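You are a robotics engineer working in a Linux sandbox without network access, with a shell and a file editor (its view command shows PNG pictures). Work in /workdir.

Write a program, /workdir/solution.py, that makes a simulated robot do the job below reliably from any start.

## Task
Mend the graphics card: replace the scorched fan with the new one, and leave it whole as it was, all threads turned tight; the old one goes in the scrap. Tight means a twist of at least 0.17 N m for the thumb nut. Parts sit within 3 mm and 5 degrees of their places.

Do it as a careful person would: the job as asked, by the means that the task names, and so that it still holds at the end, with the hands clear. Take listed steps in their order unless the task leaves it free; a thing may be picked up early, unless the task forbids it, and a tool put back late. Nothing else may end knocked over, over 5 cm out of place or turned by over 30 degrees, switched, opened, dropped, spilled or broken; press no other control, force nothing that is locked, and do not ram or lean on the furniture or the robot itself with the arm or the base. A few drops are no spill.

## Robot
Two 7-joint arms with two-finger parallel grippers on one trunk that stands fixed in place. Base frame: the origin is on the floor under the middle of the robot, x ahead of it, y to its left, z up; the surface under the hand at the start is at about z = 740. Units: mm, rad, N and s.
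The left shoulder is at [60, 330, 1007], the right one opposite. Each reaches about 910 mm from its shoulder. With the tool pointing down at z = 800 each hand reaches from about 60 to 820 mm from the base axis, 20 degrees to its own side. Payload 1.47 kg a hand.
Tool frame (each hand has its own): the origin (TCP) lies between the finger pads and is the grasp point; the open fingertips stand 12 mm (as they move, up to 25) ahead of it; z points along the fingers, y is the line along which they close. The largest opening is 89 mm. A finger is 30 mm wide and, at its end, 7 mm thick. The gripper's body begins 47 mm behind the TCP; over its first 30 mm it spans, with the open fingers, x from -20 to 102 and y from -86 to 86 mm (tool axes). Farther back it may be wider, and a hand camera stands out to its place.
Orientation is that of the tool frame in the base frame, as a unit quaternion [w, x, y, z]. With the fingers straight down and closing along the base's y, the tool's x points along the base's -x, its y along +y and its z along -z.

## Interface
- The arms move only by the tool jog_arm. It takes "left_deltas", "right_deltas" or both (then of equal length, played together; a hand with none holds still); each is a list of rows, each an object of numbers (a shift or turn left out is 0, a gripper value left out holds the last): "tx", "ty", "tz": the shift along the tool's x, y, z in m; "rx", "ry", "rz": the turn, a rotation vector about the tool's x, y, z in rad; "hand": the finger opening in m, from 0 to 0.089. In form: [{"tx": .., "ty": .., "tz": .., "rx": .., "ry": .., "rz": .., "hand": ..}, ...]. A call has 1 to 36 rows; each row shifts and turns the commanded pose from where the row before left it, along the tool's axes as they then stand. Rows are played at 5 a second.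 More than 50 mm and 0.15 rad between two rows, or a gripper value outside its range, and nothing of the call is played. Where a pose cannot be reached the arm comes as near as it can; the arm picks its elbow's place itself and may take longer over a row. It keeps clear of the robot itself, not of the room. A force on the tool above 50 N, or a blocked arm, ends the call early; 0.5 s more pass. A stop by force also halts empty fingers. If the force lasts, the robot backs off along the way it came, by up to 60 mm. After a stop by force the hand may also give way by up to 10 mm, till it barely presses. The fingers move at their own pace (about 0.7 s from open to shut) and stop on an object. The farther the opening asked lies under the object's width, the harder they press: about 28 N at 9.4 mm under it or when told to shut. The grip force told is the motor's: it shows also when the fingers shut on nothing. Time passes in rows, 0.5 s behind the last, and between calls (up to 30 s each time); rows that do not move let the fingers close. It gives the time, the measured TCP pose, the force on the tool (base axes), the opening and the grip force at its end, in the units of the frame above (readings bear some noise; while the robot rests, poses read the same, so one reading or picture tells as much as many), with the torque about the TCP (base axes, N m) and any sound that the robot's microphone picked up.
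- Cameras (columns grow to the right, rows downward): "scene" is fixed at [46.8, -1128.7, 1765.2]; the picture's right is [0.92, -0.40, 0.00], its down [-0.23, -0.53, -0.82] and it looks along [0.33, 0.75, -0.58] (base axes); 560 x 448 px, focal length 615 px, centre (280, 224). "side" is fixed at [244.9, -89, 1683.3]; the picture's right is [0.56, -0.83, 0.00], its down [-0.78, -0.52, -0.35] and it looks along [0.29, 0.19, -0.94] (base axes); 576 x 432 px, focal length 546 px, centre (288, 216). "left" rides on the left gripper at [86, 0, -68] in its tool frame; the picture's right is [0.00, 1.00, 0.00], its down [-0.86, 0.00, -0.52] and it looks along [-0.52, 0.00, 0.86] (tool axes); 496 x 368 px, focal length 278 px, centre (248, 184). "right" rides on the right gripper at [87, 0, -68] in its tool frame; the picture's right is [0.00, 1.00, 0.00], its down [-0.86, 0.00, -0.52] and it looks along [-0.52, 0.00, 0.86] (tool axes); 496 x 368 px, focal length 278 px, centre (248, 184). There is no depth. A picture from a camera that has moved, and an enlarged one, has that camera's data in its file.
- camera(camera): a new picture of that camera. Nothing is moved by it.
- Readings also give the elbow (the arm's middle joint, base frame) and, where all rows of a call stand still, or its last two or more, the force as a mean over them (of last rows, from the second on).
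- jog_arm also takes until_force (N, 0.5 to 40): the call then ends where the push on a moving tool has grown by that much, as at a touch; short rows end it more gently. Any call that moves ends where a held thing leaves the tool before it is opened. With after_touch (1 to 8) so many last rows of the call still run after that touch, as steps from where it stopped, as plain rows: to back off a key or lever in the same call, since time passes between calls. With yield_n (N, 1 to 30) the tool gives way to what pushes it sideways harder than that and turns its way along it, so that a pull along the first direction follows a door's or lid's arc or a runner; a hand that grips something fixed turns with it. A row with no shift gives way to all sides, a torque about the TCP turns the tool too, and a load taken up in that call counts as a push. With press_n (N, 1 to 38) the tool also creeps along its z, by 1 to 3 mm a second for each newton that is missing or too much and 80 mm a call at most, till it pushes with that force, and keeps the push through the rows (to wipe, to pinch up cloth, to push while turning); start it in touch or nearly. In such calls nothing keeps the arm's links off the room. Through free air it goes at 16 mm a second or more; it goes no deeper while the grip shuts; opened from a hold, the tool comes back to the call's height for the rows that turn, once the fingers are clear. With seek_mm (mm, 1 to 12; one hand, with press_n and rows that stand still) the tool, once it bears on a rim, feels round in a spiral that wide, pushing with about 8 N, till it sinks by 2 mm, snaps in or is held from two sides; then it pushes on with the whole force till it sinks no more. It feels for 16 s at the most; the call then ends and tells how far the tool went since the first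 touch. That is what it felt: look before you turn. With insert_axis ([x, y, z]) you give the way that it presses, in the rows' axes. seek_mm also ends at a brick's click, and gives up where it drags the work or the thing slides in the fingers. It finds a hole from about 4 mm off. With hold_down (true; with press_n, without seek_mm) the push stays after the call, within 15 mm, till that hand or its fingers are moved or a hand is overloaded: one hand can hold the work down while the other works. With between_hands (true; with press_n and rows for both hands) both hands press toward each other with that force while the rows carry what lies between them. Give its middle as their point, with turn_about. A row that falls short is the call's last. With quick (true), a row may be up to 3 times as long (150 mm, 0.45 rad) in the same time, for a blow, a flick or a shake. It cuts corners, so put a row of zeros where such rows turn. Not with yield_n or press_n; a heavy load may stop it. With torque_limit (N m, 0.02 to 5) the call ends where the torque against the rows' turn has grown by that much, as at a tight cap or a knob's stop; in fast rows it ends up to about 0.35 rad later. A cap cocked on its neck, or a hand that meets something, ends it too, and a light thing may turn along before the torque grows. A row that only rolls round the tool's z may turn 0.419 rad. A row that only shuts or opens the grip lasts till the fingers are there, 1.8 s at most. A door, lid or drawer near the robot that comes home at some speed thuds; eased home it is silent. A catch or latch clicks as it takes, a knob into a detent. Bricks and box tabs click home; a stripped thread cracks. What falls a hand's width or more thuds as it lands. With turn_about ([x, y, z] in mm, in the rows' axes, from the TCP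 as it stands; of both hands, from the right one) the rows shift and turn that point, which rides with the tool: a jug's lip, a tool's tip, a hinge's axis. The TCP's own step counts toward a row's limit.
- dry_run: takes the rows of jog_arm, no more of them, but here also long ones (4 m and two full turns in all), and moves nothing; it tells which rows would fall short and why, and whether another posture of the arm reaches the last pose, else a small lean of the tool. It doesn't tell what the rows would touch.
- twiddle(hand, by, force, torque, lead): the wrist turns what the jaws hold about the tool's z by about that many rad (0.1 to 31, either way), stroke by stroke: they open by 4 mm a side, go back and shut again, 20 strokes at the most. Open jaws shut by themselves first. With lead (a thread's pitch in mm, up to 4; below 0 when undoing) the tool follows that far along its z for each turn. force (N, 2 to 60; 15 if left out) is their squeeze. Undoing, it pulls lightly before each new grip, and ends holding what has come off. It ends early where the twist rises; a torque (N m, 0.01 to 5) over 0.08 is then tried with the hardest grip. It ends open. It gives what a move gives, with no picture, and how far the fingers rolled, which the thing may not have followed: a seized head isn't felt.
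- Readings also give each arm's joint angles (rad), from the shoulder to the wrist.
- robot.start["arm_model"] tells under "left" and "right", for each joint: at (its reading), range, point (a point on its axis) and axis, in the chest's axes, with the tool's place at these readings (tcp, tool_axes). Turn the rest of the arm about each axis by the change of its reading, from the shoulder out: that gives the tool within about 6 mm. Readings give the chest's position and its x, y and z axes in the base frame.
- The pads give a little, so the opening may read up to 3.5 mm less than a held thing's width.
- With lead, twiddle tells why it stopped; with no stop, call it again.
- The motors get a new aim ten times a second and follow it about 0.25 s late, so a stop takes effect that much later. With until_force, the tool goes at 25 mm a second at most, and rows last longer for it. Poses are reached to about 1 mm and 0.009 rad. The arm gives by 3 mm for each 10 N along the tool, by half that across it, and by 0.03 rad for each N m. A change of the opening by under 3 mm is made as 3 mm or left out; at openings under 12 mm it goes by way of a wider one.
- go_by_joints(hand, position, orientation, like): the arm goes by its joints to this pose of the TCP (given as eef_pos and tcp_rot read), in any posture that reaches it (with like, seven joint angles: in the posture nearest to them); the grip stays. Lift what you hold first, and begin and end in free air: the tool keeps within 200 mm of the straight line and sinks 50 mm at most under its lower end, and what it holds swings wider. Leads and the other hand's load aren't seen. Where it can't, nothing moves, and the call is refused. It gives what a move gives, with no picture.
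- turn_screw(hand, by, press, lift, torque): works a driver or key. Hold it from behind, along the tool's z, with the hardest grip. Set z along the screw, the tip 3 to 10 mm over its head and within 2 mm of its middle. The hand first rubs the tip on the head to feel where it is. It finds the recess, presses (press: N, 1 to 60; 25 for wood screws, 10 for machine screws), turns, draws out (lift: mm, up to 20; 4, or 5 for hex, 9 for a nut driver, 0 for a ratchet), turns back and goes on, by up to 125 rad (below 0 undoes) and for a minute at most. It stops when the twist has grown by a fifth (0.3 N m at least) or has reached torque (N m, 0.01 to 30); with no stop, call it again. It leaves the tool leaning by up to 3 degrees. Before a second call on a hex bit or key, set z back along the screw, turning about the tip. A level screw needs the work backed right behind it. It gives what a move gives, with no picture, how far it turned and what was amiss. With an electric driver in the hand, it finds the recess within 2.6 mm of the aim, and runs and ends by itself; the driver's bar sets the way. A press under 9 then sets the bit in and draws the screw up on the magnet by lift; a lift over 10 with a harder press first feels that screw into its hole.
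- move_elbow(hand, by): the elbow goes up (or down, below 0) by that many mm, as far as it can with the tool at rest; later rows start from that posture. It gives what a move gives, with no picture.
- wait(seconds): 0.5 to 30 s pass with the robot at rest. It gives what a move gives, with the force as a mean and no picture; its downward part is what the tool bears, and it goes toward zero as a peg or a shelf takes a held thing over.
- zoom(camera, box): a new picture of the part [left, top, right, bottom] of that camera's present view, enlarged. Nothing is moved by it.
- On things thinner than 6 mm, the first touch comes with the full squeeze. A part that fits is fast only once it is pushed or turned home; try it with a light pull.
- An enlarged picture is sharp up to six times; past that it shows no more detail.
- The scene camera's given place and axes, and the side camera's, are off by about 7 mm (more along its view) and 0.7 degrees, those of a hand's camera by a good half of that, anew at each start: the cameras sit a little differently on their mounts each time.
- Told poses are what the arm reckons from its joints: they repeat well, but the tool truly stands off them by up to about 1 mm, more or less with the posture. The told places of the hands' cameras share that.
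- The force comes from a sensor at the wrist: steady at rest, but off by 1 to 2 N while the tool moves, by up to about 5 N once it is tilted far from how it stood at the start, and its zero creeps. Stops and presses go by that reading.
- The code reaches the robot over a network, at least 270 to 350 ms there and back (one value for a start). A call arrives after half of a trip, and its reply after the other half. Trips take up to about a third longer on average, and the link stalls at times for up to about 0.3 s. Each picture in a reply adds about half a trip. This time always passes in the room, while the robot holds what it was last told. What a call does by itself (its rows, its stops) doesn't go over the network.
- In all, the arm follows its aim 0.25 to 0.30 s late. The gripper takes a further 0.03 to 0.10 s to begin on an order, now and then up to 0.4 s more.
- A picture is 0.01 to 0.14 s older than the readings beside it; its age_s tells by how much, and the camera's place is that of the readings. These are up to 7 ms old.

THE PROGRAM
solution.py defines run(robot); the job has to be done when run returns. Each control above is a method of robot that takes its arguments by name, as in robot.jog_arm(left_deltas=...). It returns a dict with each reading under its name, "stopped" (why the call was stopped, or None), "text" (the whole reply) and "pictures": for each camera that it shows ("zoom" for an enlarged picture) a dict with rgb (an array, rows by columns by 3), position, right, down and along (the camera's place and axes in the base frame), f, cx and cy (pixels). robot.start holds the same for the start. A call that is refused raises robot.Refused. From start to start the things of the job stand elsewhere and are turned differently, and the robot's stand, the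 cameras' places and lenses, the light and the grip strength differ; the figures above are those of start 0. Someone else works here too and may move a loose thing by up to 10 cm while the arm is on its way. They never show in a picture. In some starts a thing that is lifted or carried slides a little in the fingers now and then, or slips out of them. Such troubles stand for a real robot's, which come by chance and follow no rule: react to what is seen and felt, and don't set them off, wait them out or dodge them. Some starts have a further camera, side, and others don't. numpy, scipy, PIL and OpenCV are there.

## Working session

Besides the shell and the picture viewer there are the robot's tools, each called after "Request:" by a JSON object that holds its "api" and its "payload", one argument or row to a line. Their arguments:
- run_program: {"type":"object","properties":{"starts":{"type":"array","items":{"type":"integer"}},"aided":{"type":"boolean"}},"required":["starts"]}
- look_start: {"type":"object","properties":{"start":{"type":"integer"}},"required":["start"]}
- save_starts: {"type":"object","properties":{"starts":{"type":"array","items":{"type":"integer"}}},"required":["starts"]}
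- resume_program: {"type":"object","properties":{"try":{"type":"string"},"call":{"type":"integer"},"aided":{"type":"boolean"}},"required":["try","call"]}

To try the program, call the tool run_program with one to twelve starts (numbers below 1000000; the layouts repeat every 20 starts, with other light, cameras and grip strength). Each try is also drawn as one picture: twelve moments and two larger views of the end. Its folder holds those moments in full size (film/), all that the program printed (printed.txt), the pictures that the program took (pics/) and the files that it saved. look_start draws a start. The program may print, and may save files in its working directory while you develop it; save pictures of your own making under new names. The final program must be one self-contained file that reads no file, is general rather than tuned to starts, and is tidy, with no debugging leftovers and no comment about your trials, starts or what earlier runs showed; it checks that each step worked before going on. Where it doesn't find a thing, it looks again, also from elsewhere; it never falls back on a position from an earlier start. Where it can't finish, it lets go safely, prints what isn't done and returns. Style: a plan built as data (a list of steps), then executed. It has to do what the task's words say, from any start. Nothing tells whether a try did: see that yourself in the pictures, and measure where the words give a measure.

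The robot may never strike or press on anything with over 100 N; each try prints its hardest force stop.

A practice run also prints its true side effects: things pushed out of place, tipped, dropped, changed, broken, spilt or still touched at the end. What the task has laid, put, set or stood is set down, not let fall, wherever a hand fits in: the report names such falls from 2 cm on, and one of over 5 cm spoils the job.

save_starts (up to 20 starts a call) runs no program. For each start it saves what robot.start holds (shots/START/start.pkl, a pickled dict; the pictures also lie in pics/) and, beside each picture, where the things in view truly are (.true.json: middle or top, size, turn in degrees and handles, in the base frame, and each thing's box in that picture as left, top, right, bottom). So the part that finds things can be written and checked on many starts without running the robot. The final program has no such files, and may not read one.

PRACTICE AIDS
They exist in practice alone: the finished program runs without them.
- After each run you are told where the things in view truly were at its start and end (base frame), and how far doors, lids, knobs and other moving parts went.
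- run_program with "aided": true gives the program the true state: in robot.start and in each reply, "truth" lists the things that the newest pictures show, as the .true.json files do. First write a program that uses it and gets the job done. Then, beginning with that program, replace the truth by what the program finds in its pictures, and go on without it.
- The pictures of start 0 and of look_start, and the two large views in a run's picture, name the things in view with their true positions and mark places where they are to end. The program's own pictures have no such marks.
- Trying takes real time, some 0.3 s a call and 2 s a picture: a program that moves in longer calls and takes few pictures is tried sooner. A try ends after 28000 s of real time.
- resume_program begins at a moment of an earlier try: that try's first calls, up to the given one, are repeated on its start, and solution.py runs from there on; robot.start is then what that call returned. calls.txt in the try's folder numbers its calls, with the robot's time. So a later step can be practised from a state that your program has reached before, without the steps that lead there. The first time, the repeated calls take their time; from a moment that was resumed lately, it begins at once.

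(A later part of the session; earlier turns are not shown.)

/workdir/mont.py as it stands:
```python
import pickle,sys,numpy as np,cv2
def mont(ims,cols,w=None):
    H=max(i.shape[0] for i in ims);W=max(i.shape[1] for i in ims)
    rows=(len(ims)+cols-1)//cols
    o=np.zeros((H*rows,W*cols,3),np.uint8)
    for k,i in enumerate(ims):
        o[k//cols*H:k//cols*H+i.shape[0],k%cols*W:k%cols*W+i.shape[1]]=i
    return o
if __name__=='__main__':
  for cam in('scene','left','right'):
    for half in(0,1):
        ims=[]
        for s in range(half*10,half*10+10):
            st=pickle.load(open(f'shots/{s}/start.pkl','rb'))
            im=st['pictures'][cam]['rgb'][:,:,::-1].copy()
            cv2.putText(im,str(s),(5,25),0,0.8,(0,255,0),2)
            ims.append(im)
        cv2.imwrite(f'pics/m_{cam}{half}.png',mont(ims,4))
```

View /workdir/pics/m_left0.png

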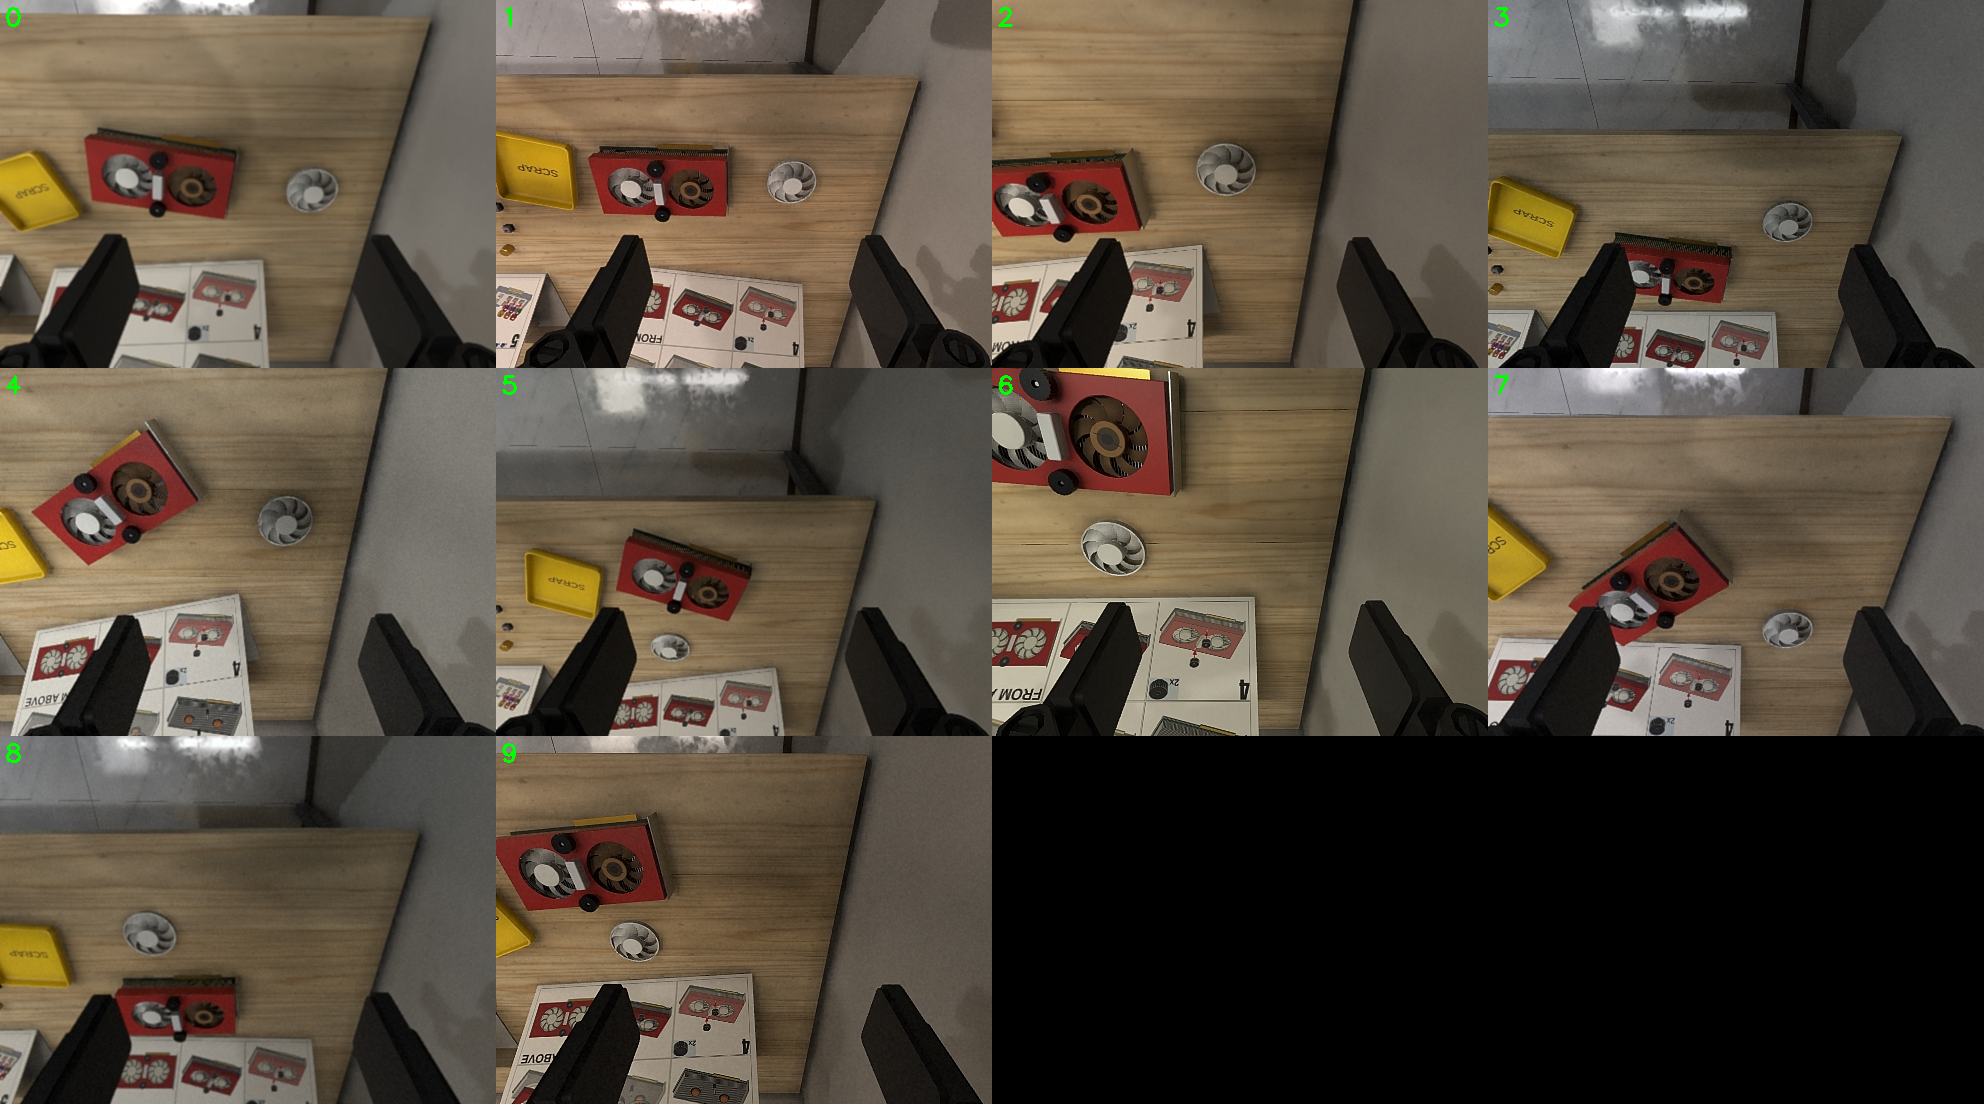

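View /workdir/pics/m_scene0.png

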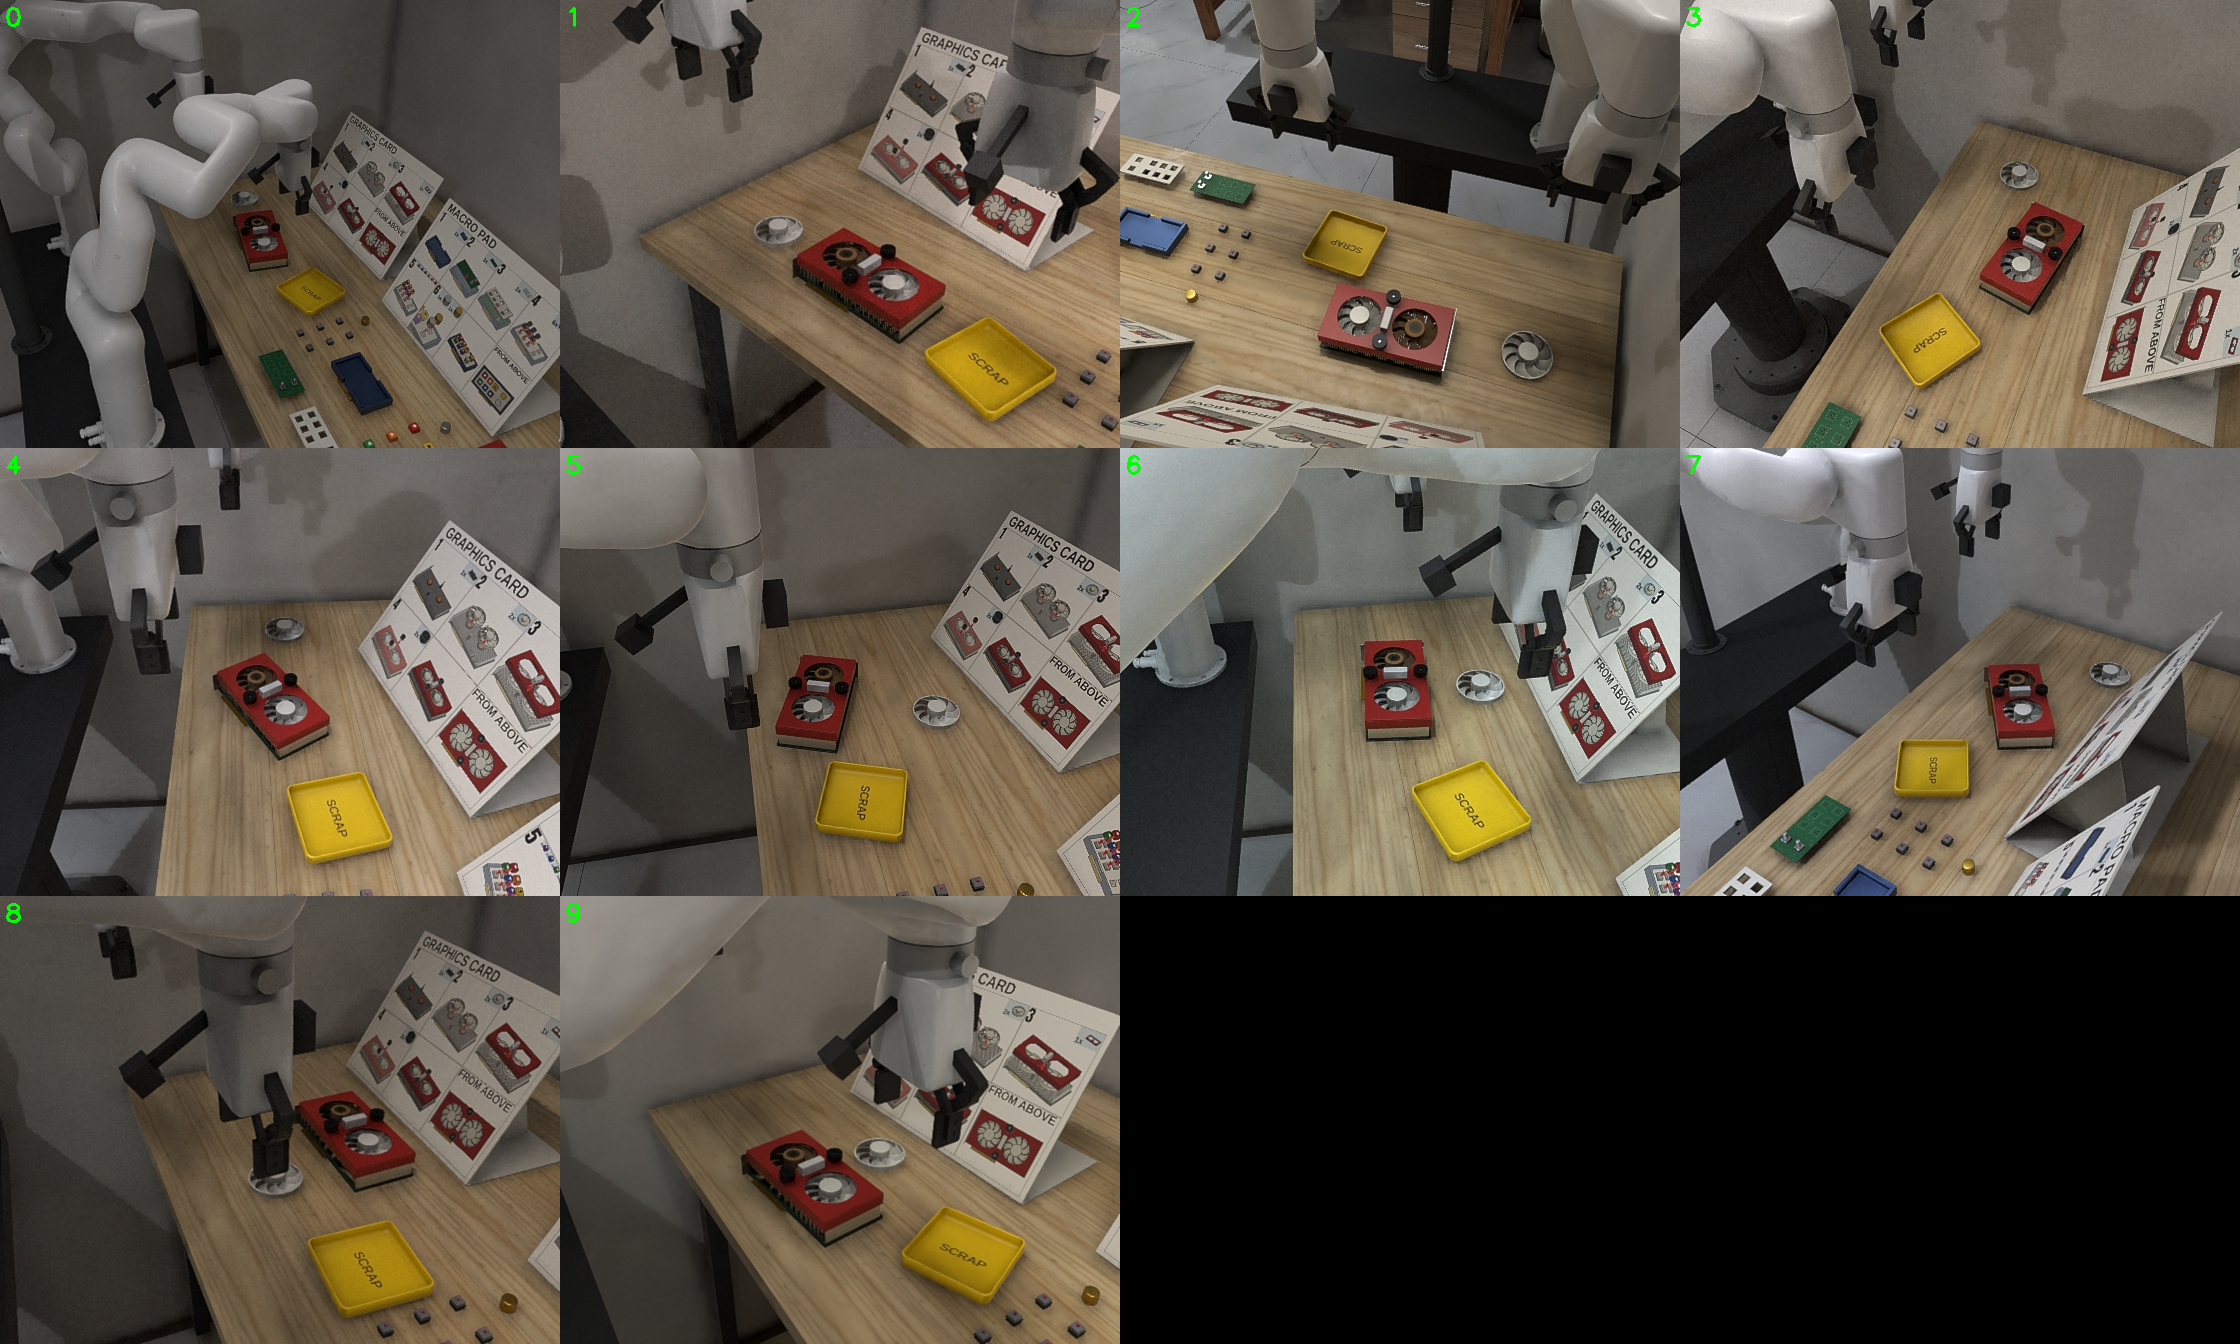

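```bash
cd /workdir; cat > lib0.py <<'E'
import math
import numpy as np
import cv2
from scipy.spatial.transform import Rotation as Rot

def quat_R(q):
    return Rot.from_quat([q[1], q[2], q[3], q[0]]).as_matrix()

def down(yaw, pitch=0.0):
    """yaw 0: tool x along -x; pitch>0 turns about the tool's y"""
    base = np.array([[-1., 0, 0], [0, 1, 0], [0, 0, -1]])
    return Rot.from_euler('z', yaw).as_matrix() @ base @ Rot.from_euler('y', pitch).as_matrix()

def project(pic, P):
    d = np.asarray(P, float) - np.asarray(pic['position'])
    z = d @ np.asarray(pic['along'])
    return np.stack([pic['cx'] + pic['f'] * (d @ np.asarray(pic['right'])) / z,
                     pic['cy'] + pic['f'] * (d @ np.asarray(pic['down'])) / z], -1)

class Arm:
    def __init__(s, robot, hand):
        s.robot, s.hand = robot, hand
        s.take(robot.start)
    def take(s, r):
        s.r = r
        s.p = np.array(r[s.hand + '_eef_pos'], float)
        s.R = quat_R(r[s.hand + '_tcp_rot'])
        return r
    def rows(s, p, R=None, step=40., turn=0.14, hand=None):
        R = s.R if R is None else R
        d = np.asarray(p, float) - s.p
        rv = Rot.from_matrix(s.R.T @ R).as_rotvec()
        n = max(1, math.ceil(np.linalg.norm(d) / step), math.ceil(np.linalg.norm(rv) / turn))
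        out = []
        cur = s.R
        for i in range(n):
            t = cur.T @ d / n / 1000
            row = dict(tx=t[0], ty=t[1], tz=t[2], rx=rv[0]/n, ry=rv[1]/n, rz=rv[2]/n)
            if hand is not None: row['hand'] = hand / 1000
            out.append({k: float(v) for k, v in row.items()})
            cur = cur @ Rot.from_rotvec(rv / n).as_matrix()
        return out
    def jog(s, rows, **k):
        return s.take(s.robot.jog_arm(**{s.hand + '_deltas': rows}, **k))
    def go(s, p, R=None, step=40., turn=0.14, hand=None, **k):
        rows = s.rows(p, R, step, turn, hand)
        for i in range(0, len(rows), 36):
            r = s.jog(rows[i:i+36], **k)
            if r['stopped']: break
        print('go', np.round(p, 1), '->', s.p, r['stopped'], r[s.hand+'_wrist_force'], r[s.hand+'_grip_width'], r['time_s'])
        return r
E
cat lib0.py > solution.py; cat >> solution.py <<'E'

def run(robot):
    L = Arm(robot, 'left')
    r = L.go([600, 220, 1000], down(0, -1.35+0.55-0.3))
    print(r['text'], list(r['pictures']))
    r = robot.camera(camera='left')
    print(r['text'])
    r = robot.zoom(camera='left', box=[0, 0, 248, 184])
    print(r['text'], r['pictures']['zoom']['rgb'].shape)
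    r = robot.zoom(camera='side', box=[260, 0, 420, 130])
    r = L.go([506, 137, 900], down(0, 0.0))
    r = robot.camera(camera='left')
    r = L.go([560, 137, 860], down(0, 0.55))
    r = robot.camera(camera='left')
    r = robot.zoom(camera='left', box=[124, 92, 372, 276])
E
```

```text
(no output)
```

Request:
{"api": "run_program", "payload": {
  "starts": [0],
  "aided": true
}}

```text
start 0: the program ran to its end; ended at 11 s after 9 calls; force stops 0; side effects: none; picture: runs/002_start0/film.png
truly, at the start (base frame, mm): graphics card middle [506.0, 137.0, 769.0], turned -100.0 degrees; fan shroud middle [508.0, 136.0, 784.0], turned -100.0 degrees; fan middle [545.0, 372.0, 750.0], turned 153.0 degrees; fan middle [499.0, 89.0, 778.0], turned -100.0 degrees; thumb nut middle [466.0, 143.0, 794.0], turned -100.0 degrees; thumb nut middle [549.0, 128.0, 794.0], turned -100.0 degrees; scorched fan middle [516.0, 182.0, 778.0], turned -100.0 degrees; scrap top [550.0, -98.0, 744.0], turned 108.0 degrees; scrap tray middle [550.0, -98.0, 750.0], turned -72.0 degrees; key switch middle [520.0, -215.0, 748.0], turned -90.0 degrees; key switch middle [570.0, -215.0, 748.0], turned -90.0 degrees; key switch middle [470.0, -215.0, 748.0], turned -90.0 degrees; gold knob middle [625.0, -240.0, 748.0], turned -90.0 degrees; key switch middle [520.0, -265.0, 748.0], turned -90.0 degrees; key switch middle [570.0, -265.0, 748.0], turned -90.0 degrees; key switch middle [470.0, -265.0, 748.0], turned -90.0 degrees
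truly, at the end (base frame, mm): graphics card middle [506.0, 137.0, 769.0], turned -100.0 degrees; fan shroud middle [508.0, 136.0, 784.0], turned -100.0 degrees; fan middle [545.0, 372.0, 750.0], turned 153.0 degrees; fan middle [499.0, 89.0, 778.0], turned -100.0 degrees; thumb nut middle [466.0, 143.0, 794.0], turned -100.0 degrees; thumb nut middle [549.0, 128.0, 794.0], turned -100.0 degrees; scorched fan middle [516.0, 182.0, 778.0], turned -100.0 degrees; scrap top [550.0, -98.0, 744.0], turned 108.0 degrees; scrap tray middle [550.0, -98.0, 750.0], turned -72.0 degrees; leaflet middle [817.0, 93.0, 873.0], turned -86.0 degrees; key switch middle [520.0, -215.0, 748.0], turned -90.0 degrees; key switch middle [570.0, -215.0, 748.0], turned -90.0 degrees; key switch middle [470.0, -215.0, 748.0], turned -90.0 degrees; gold knob middle [625.0, -240.0, 748.0], turned -90.0 degrees; key switch middle [520.0, -265.0, 748.0], turned -90.0 degrees; key switch middle [570.0, -265.0, 748.0], turned -90.0 degrees
go [ 600  220 1000] -> [599.6 219.7 999.8] None [-0.3, -0.1, -0.3] 88.9 2.9
time_s: 2.9
left_eef_pos: [599.6, 219.7, 999.8]
left_tcp_rot: [0.523, 0.0, 0.853, -0.001]
left_wrist_force: [-0.3, -0.1, -0.3]
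left_ft_torque: [-0.01, -0.07, 0.06]
left_grip_width: 88.9
left_finger_force: 0.1
left_joint angles: [-1.412, -0.642, 1.414, 2.538, -0.593, -0.562, -2.054]
left_elbow: [83.8, 154.9, 1245.9]
right_eef_pos: [528.6, -33.2, 989.0]
right_tcp_rot: [0.0, 0.0, 1.0, 0.0]
right_wrist_force: [0.2, 0.0, -0.1]
right_ft_torque: [0.0, 0.02, 0.0]
right_grip_width: 88.9
right_finger_force: 0.1
right_joint angles: [0.185, 0.298, 0.443, 1.63, -0.133, 1.243, -2.489]
right_elbow: [184.9, -284.1, 1273.2]
left joints allow a turn about the tool's z of: [2.269, -6.283]
chest position: [0.2, -0.1, 1006.9]
chest axes: [[1.0, -0.0001, -0.0001], [0.0001, 1.0, 0.0], [0.0001, 0.0, 1.0]] []
taken
2.00 times; it has an f, cx and cy of its own (368, 496, 3)
go [506 137 900] -> [505.6 137.1 900.8] None [-0.1, 0.1, 0.1] 88.9 7.2
go [560 137 860] -> [560.3 137.1 859.8] None [-0.3, -0.4, 0.4] 88.9 9.5
```

```bash
cd /workdir; ls -R runs/002_start0; cat runs/002_start0/calls.txt; grep -h -o '{"name": "leaflet[^}]*}' -r runs shots | sort | uniq | head
```

```text
runs/002_start0:
calls.txt
film
film.png
pics
printed.txt
solution.py

runs/002_start0/film:
00_0s.png
01_0s.png
02_0s.png
03_7s.png
04_7s.png
05_7s.png
06_7s.png
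07_7s.png
08_7s.png
09_11s.png
10_11s.png
11_11s.png

runs/002_start0/pics:
000_left.json
000_left.png
000_right.json
000_right.png
000_scene.json
000_scene.png
000_side.json
000_side.png
002_left.json
002_left.png
003_zoom.json
003_zoom.png
004_zoom.json
004_zoom.png
007_left.json
007_left.png
009_left.json
009_left.png
010_zoom.json
010_zoom.png
1 2.9 s jog_arm
2 3.3 s camera
3 3.8 s zoom
4 4.4 s zoom
5 7.2 s jog_arm
6 7.6 s camera
7 9.5 s jog_arm
8 9.8 s camera
9 10.3 s zoom
{"name": "leaflet", "centre": [766.0, 190.0, 873.0], "size": [420.0, 193.0, 265.0], "yaw": -87.0, "tilt": 0, "foot_top_z": [740.0, 1005.0], "box": [0, 223, 270, 368]}
{"name": "leaflet", "centre": [766.0, 190.0, 873.0], "size": [420.0, 193.0, 265.0], "yaw": -87.0, "tilt": 0, "foot_top_z": [740.0, 1005.0], "box": [253, 198, 496, 368]}
{"name": "leaflet", "centre": [766.0, 190.0, 873.0], "size": [420.0, 193.0, 265.0], "yaw": -87.0, "tilt": 0, "foot_top_z": [740.0, 1005.0], "box": [30, 0, 313, 167]}
{"name": "leaflet", "centre": [766.0, 190.0, 873.0], "size": [420.0, 193.0, 265.0], "yaw": -87.0, "tilt": 0, "foot_top_z": [740.0, 1005.0], "box": [420, 166, 560, 448]}
```

```bash
cd /workdir; cat > mm.py <<'E'
import sys,cv2,numpy as np
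from mont import mont
out,cols,sc=sys.argv[1],int(sys.argv[2]),float(sys.argv[3])
ims=[]
for f in sys.argv[4:]:
    im=cv2.imread(f); im=cv2.resize(im,None,fx=sc,fy=sc,interpolation=cv2.INTER_CUBIC if sc>1 else cv2.INTER_AREA)
    cv2.putText(im,'/'.join(f.replace('runs/','').replace('/pics','').split('/')[-2:]),(3,12),0,0.4,(0,255,0),1); ims.append(im)
cv2.imwrite(out,mont(ims,cols))
E
P=runs/002_start0/pics; python3 mm.py pics/a.png 3 1.2 $P/002_left.png $P/003_zoom.png $P/004_zoom.png $P/007_left.png $P/009_left.png $P/010_zoom.png
```

```text
(no output)
```

View /workdir/pics/a.png

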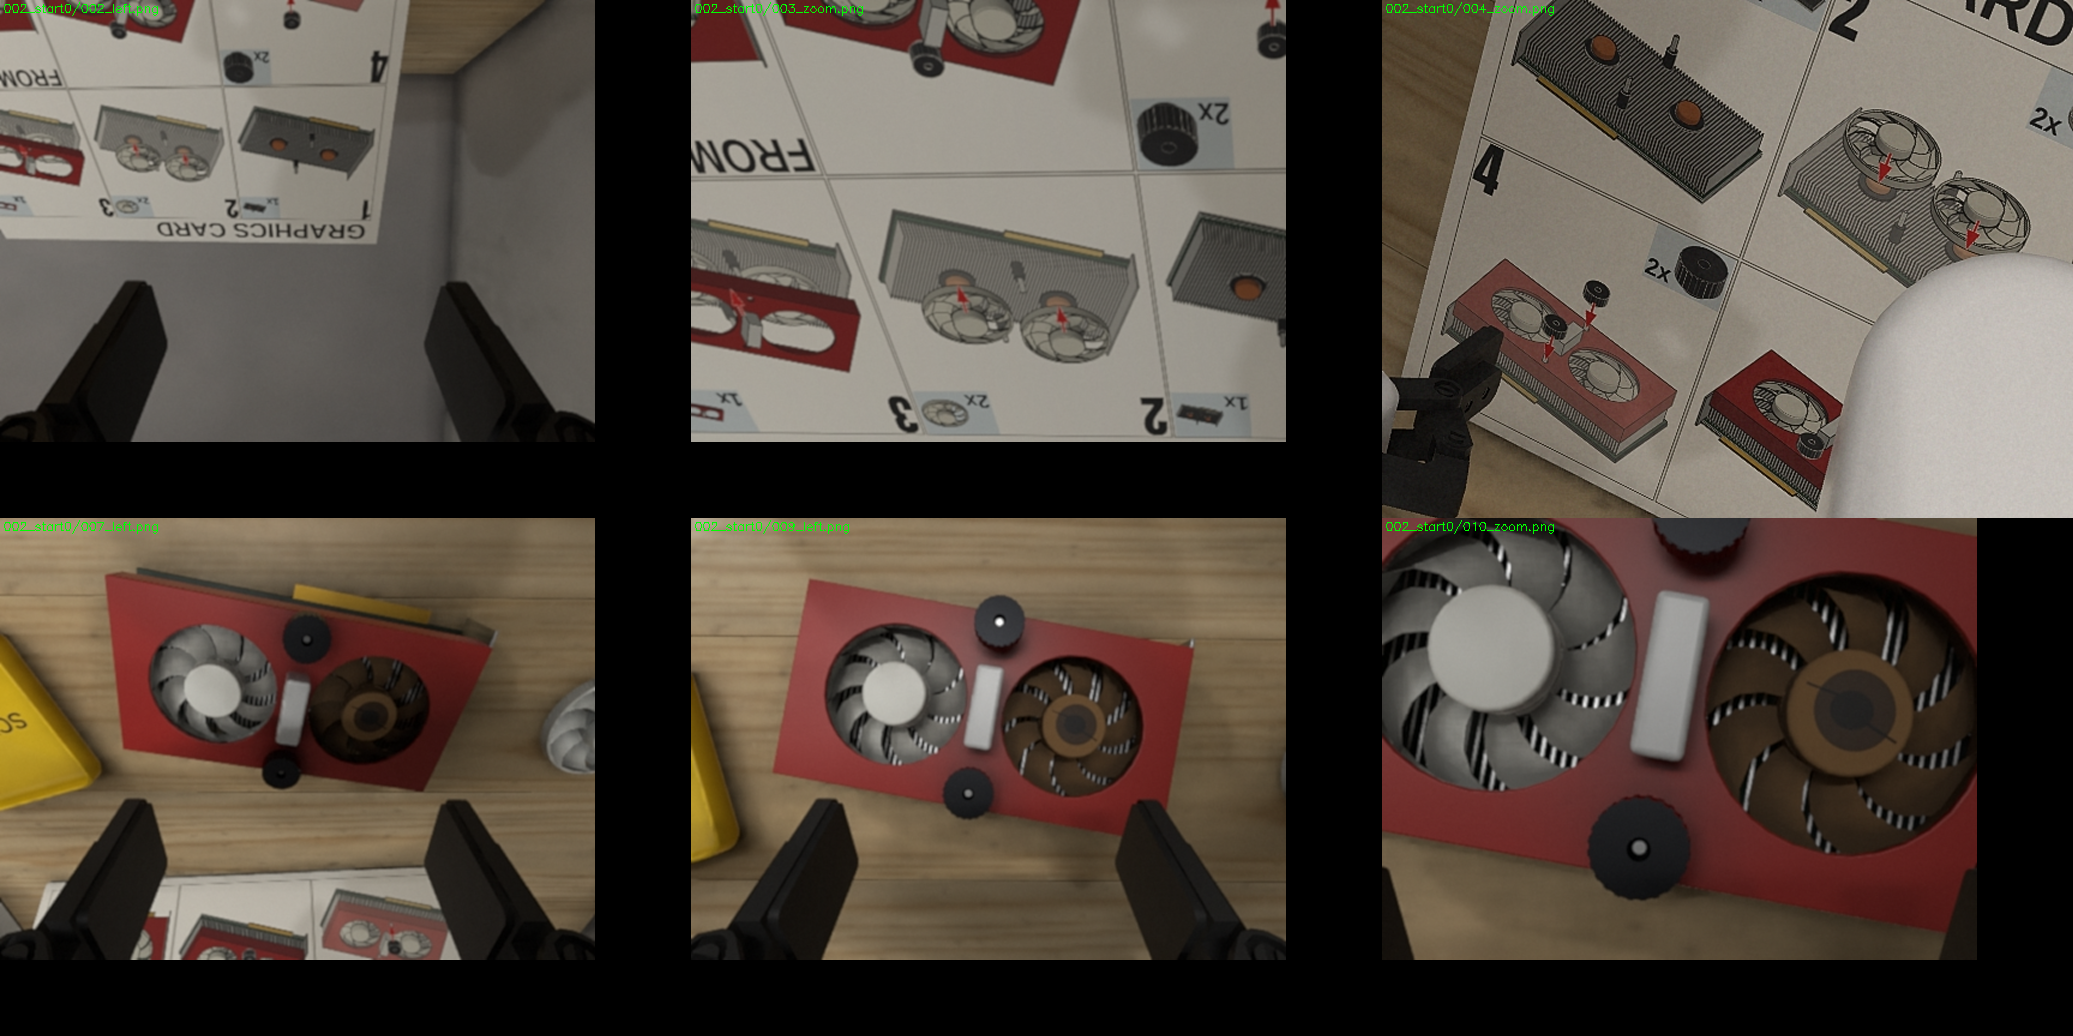

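```bash
cd /workdir; cat lib0.py > solution.py; cat >> solution.py <<'E'

def brief(r, hand='left'):
    return ' | '.join(l for l in r['text'].split('\n') if not l.startswith(('right' if hand=='left' else 'left','chest')) and 'elbow' not in l)

def run(robot):
    L = Arm(robot, 'left')
    L.go([420, 330, 790], down(0))
    for w in (89, 60, 45, 32, 24, 12, 0):
        L.jog([{'hand': w/1000}]*3)
        L.go([420, 330, 772], down(0))
        r = L.jog([{'tz': 0.001}]*28, until_force=2)
        print(w, brief(r))
        L.go([420, 330, 790], down(0))
    L.go([420, 330, 880], down(0), hand=40)
    yaw = math.radians(-10)
    L.go([466.4, 143.2, 880], down(yaw))
    robot.camera(camera='left')
    L.go([466.4, 143.2, 815], down(yaw), step=10, until_force=4)
    robot.camera(camera='left')
    r = L.take(robot.twiddle(hand='left', by=-1.0, lead=-1.0, torque=0.5))
    print(brief(r))
    r = robot.camera(camera='left')
    print([t for t in r['truth'] if t['name'] in ('thumb nut','graphics card')] if isinstance(r['truth'], list) else r['truth'])
    r = L.take(robot.twiddle(hand='left', by=-3.0, lead=-1.0, torque=0.5))
    print(brief(r))
    r = robot.camera(camera='left')
    print([t for t in r['truth'] if t['name'] in ('thumb nut','graphics card')] if isinstance(r['truth'], list) else r['truth'])
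E
```

```text
(no output)
```

Request:
{"api": "run_program", "payload": {
  "starts": [0],
  "aided": true
}}

```text
start 0: the program ran to its end; ended at 78 s after 38 calls; force stops 0; side effects: gpu shroud is still touched; gpu nut0 is still touched; pressed on wall right with the arm or base; picture: runs/003_start0/film.png
truly, at the start (base frame, mm): graphics card middle [506.0, 137.0, 769.0], turned -100.0 degrees; fan shroud middle [508.0, 136.0, 784.0], turned -100.0 degrees; fan middle [545.0, 372.0, 750.0], turned 153.0 degrees; fan middle [499.0, 89.0, 778.0], turned -100.0 degrees; thumb nut middle [466.0, 143.0, 794.0], turned -100.0 degrees; thumb nut middle [549.0, 128.0, 794.0], turned -100.0 degrees; scorched fan middle [516.0, 182.0, 778.0], turned -100.0 degrees; scrap top [550.0, -98.0, 744.0], turned 108.0 degrees; scrap tray middle [550.0, -98.0, 750.0], turned -72.0 degrees; key switch middle [520.0, -215.0, 748.0], turned -90.0 degrees; key switch middle [570.0, -215.0, 748.0], turned -90.0 degrees; key switch middle [470.0, -215.0, 748.0], turned -90.0 degrees; gold knob middle [625.0, -240.0, 748.0], turned -90.0 degrees; key switch middle [520.0, -265.0, 748.0], turned -90.0 degrees; key switch middle [570.0, -265.0, 748.0], turned -90.0 degrees; key switch middle [470.0, -265.0, 748.0], turned -90.0 degrees
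truly, at the end (base frame, mm): graphics card middle [452.0, 182.0, 769.0], turned 16.0 degrees; fan shroud middle [452.0, 184.0, 784.0], turned 15.0 degrees; fan middle [545.0, 372.0, 750.0], turned 153.0 degrees; fan middle [498.0, 197.0, 778.0], turned 16.0 degrees; thumb nut middle [464.0, 144.0, 794.0], turned 108.0 degrees; thumb nut middle [441.0, 224.0, 794.0], turned 16.0 degrees; scorched fan middle [407.0, 172.0, 778.0], turned 15.0 degrees; scrap top [550.0, -98.0, 744.0], turned 108.0 degrees; scrap tray middle [550.0, -98.0, 750.0], turned -72.0 degrees; key switch middle [520.0, -215.0, 748.0], turned -90.0 degrees; key switch middle [570.0, -215.0, 748.0], turned -90.0 degrees; key switch middle [470.0, -215.0, 748.0], turned -90.0 degrees; gold knob middle [625.0, -240.0, 748.0], turned -90.0 degrees; key switch middle [520.0, -265.0, 748.0], turned -90.0 degrees; leaflet middle [817.0, 93.0, 873.0], turned -86.0 degrees; key switch middle [570.0, -265.0, 748.0], turned -90.0 degrees
39, 2.644, -0.274, 0.468, -2.946] | left joints allow a turn about the tool's z of: [0.698, -6.109] | the left forearm leant on something, up to 72 N | hardest press of base, trunk or arm so far: 72 N | stops so far: 15 | stopped in row 3 (left hand): the arm was blocked (forearm on something outside); the commanded pose is now the measured one
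go [420 330 790] -> [420.  330.6 789.5] None [0.2, -0.1, 0.2] 0.0 49.8
go [420 330 880] -> [416.3 322.  804.9] stopped in row 2 (left hand): the arm was blocked (forearm on something outside); the commanded pose is now the measured one [4.1, -3.3, -2.1] 39.9 51.0
go [466.4 143.2 880. ] -> [469.9 151.2 878.6] None [-0.2, 0.5, 0.2] 39.9 53.1
go [466.4 143.2 815. ] -> [466.4 143.4 814.4] None [-0.5, -0.1, 0.4] 39.9 57.1
time_s: 65.0 | left_eef_pos: [464.8, 141.9, 814.9] | left_tcp_rot: [0.003, -0.401, 0.916, 0.0] | left_wrist_force: [-3.3, 0.0, 0.7] | left_mean force: [-3.14, -0.29, 0.17] | left_ft_torque: [-0.02, 0.03, -0.03] | left_grip_width: 36.4 | left_finger_force: 0.1 | left_joint angles: [0.819, 0.18, -0.38, 2.323, 0.103, 0.649, -1.955] | hardest press of base, trunk or arm so far: 161 N | stops so far: 16 | fingers rolled: -0.995 | strokes: 1
[{'name': 'graphics card', 'centre': [510.0, 137.0, 769.0], 'size': [212.0, 116.0, 59.0], 'yaw': -100.0, 'tilt': 0, 'foot_top_z': [740.0, 799.0]}, {'name': 'thumb nut', 'centre': [470.0, 143.0, 794.0], 'size': [24.0, 24.0, 16.0], 'yaw': -57.0, 'tilt': 0, 'foot_top_z': [786.0, 802.0]}, {'name': 'thumb nut', 'centre': [553.0, 128.0, 794.0], 'size': [24.0, 24.0, 16.0], 'yaw': -100.0, 'tilt': 0, 'foot_top_z': [786.0, 802.0]}]
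time_s: 77.4 | left_eef_pos: [473.2, 142.0, 818.5] | left_tcp_rot: [-0.006, 0.943, 0.332, 0.004] | left_wrist_force: [1.0, -0.6, -2.0] | left_mean force: [0.89, -0.55, -1.77] | left_ft_torque: [0.04, -0.06, -0.15] | left_grip_width: 35.3 | left_finger_force: 0.1 | left_joint angles: [1.079, 0.229, -0.649, 2.285, 0.197, 0.686, 0.965] | hardest press of base, trunk or arm so far: 161 N | stops so far: 16 | fingers rolled: -3.002 | strokes: 2
[{'name': 'graphics card', 'centre': [452.0, 182.0, 769.0], 'size': [212.0, 116.0, 59.0], 'yaw': 16.0, 'tilt': 0, 'foot_top_z': [740.0, 799.0]}, {'name': 'thumb nut', 'centre': [464.0, 144.0, 794.0], 'size': [24.0, 24.0, 16.0], 'yaw': 108.0, 'tilt': 0, 'foot_top_z': [786.0, 802.0]}, {'name': 'thumb nut', 'centre': [441.0, 224.0, 794.0], 'size': [24.0, 24.0, 16.0], 'yaw': 16.0, 'tilt': 0, 'foot_top_z': [786.0, 802.0]}]
```

```bash
cd /workdir; cut -c1-520 runs/003_start0/printed.txt | head -24; ls runs/003_start0/film runs/003_start0/pics
```

```text
go [420 330 790] -> [ 380.8  264.1 1072.2] stopped in row 1 (left hand): the arm was blocked (forearm on something outside); the commanded pose is now the measured one [0.1, -0.2, -0.2] 88.9 1.9
go [420 330 772] -> [420.5 328.9 775.5] stopped in row 8 (left hand): the arm was blocked (forearm on something outside); the commanded pose is now the measured one [0.0, 0.1, 0.0] 88.9 6.9
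89 time_s: 9.3 | left_eef_pos: [421.1, 328.6, 776.3] | left_tcp_rot: [0.004, 0.007, 1.0, 0.009] | left_wrist_force: [-0.1, 0.0, 0.0] | left_ft_torque: [0.01, -0.03, 0.0] | left_grip_width: 88.9 | left_finger_force: 0.1 | left_joint angles: [1.965, -0.11, -1.993, 2.646, -0.271, 0.454, -2.943] | left joints allow a turn about the tool's z of: [0.698, -6.109] | the left forearm leant on something, up to 63 N | hardest press of base, trunk or arm so far: 62 N | stops so far: 3 | stopped in row 4 (left hand): the arm wa
go [420 330 790] -> [420. 330. 790.] None [-0.5, -0.1, 0.0] 88.9 10.6
go [420 330 772] -> [419.6 331.2 778. ] stopped in row 1 (left hand): the arm was blocked (forearm on something outside); the commanded pose is now the measured one [-0.2, 0.0, 0.1] 59.8 13.6
60 time_s: 15.9 | left_eef_pos: [420.2, 331.5, 778.0] | left_tcp_rot: [0.003, 0.008, 1.0, 0.014] | left_wrist_force: [0.0, 0.2, 0.1] | left_ft_torque: [-0.02, 0.0, 0.0] | left_grip_width: 59.8 | left_finger_force: 0.1 | left_joint angles: [1.913, -0.106, -1.943, 2.644, -0.284, 0.468, -2.934] | left joints allow a turn about the tool's z of: [0.698, -6.109] | the left forearm leant on something, up to 72 N | hardest press of base, trunk or arm so far: 71 N | stops so far: 5 | stopped in row 4 (left hand): the arm wa
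go [420 330 790] -> [420.2 330.5 789.9] None [-0.2, 0.4, 0.0] 59.8 17.0
go [420 330 772] -> [419.4 330.4 778.1] stopped in row 1 (left hand): the arm was blocked (forearm on something outside); the commanded pose is now the measured one [-0.2, 0.3, -0.2] 44.8 20.1
45 time_s: 22.6 | left_eef_pos: [420.4, 331.1, 779.2] | left_tcp_rot: [0.002, 0.007, 1.0, 0.014] | left_wrist_force: [0.4, -0.2, 0.0] | left_ft_torque: [0.01, 0.07, -0.01] | left_grip_width: 44.8 | left_finger_force: 0.0 | left_joint angles: [1.902, -0.105, -1.932, 2.642, -0.278, 0.475, -2.939] | left joints allow a turn about the tool's z of: [0.698, -6.109] | the left forearm leant on something, up to 72 N | hardest press of base, trunk or arm so far: 72 N | stops so far: 7 | stopped in row 3 (left hand): the arm
go [420 330 790] -> [420.6 330.3 789.3] None [0.0, 0.4, 0.1] 44.8 23.7
go [420 330 772] -> [419.3 331.  778. ] stopped in row 1 (left hand): the arm was blocked (forearm on something outside); the commanded pose is now the measured one [-0.2, 0.1, 0.0] 31.8 26.7
32 time_s: 29.0 | left_eef_pos: [421.4, 332.6, 778.3] | left_tcp_rot: [0.004, 0.009, 1.0, 0.013] | left_wrist_force: [-0.1, 0.1, -0.1] | left_ft_torque: [-0.01, -0.02, 0.0] | left_grip_width: 31.8 | left_finger_force: 0.1 | left_joint angles: [1.922, -0.105, -1.955, 2.642, -0.281, 0.464, -2.943] | left joints allow a turn about the tool's z of: [0.698, -6.109] | the left forearm leant on something, up to 70 N | hardest press of base, trunk or arm so far: 72 N | stops so far: 9 | stopped in row 4 (left hand): the ar
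go [420 330 790] -> [420.4 329.9 789.7] None [-0.2, 0.0, 0.0] 31.8 30.1
go [420 330 772] -> [420.2 329.9 776.1] stopped in row 1 (left hand): the arm was blocked (forearm on something outside); the commanded pose is now the measured one [-0.1, -0.1, 0.0] 24.1 33.2
24 time_s: 35.5 | left_eef_pos: [422.1, 329.8, 776.5] | left_tcp_rot: [0.007, 0.006, 1.0, 0.013] | left_wrist_force: [-0.1, 0.2, 0.1] | left_ft_torque: [-0.01, -0.01, 0.0] | left_grip_width: 24.1 | left_finger_force: 0.1 | left_joint angles: [1.974, -0.11, -2.004, 2.644, -0.291, 0.454, -2.923] | left joints allow a turn about the tool's z of: [0.698, -6.109] | the left forearm leant on something, up to 73 N | hardest press of base, trunk or arm so far: 72 N | stops so far: 11 | stopped in row 4 (left hand): the arm
go [420 330 790] -> [420.2 330.1 789.7] None [-0.1, 0.1, -0.1] 24.1 36.7
go [420 330 772] -> [420.1 330.9 774.5] stopped in row 1 (left hand): the arm was blocked (forearm on something outside); the commanded pose is now the measured one [-0.1, -0.1, 0.4] 11.9 40.1
12 time_s: 42.0 | left_eef_pos: [421.1, 333.3, 772.9] | left_tcp_rot: [0.006, 0.007, 1.0, 0.022] | left_wrist_force: [-0.2, -0.2, 0.3] | left_ft_torque: [0.02, -0.03, 0.0] | left_grip_width: 11.9 | left_finger_force: 0.0 | left_joint angles: [1.969, -0.143, -2.018, 2.641, -0.396, 0.456, -2.852] | left joints allow a turn about the tool's z of: [0.698, -6.109] | the left forearm leant on something, up to 66 N | hardest press of base, trunk or arm so far: 72 N | stops so far: 13 | stopped in row 6 (left hand): the ar
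go [420 330 790] -> [420.5 331.6 788.8] None [-0.1, -0.1, -0.2] 11.9 43.1
go [420 330 772] -> [420.3 332.  779. ] stopped in row 1 (left hand): the arm was blocked (forearm on something outside); the commanded pose is now the measured one [-0.2, -0.1, 0.2] 0.0 46.1
0 time_s: 48.7 | left_eef_pos: [420.6, 332.4, 778.7] | left_tcp_rot: [0.003, 0.008, 1.0, 0.014] | left_wrist_force: [-0.1, 0.1, 0.0] | left_ft_torque: [-0.01, -0.01, -0.01] | left_grip_width: 0.0 | left_finger_force: 23.1 | left_joint angles: [1.906, -0.101, -1.939, 2.644, -0.274, 0.468, -2.946] | left joints allow a turn about the tool's z of: [0.698, -6.109] | the left forearm leant on something, up to 72 N | hardest press of base, trunk or arm so far: 72 N | stops so far: 15 | stopped in row 3 (left hand): the a
go [420 330 790] -> [420.  330.6 789.5] None [0.2, -0.1, 0.2] 0.0 49.8
go [420 330 880] -> [416.3 322.  804.9] stopped in row 2 (left hand): the arm was blocked (forearm on something outside); the commanded pose is now the measured one [4.1, -3.3, -2.1] 39.9 51.0
go [466.4 143.2 880. ] -> [469.9 151.2 878.6] None [-0.2, 0.5, 0.2] 39.9 53.1
runs/003_start0/film:
00_0s.png
01_7s.png
02_12s.png
03_19s.png
04_24s.png
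05_29s.png
06_42s.png
07_49s.png
08_57s.png
09_65s.png
10_77s.png
11_78s.png

runs/003_start0/pics:
000_left.json
000_left.png
000_right.json
000_right.png
000_scene.json
000_scene.png
000_side.json
000_side.png
040_left.json
040_left.png
043_left.json
043_left.png
046_left.json
046_left.png
049_left.json
049_left.png
```

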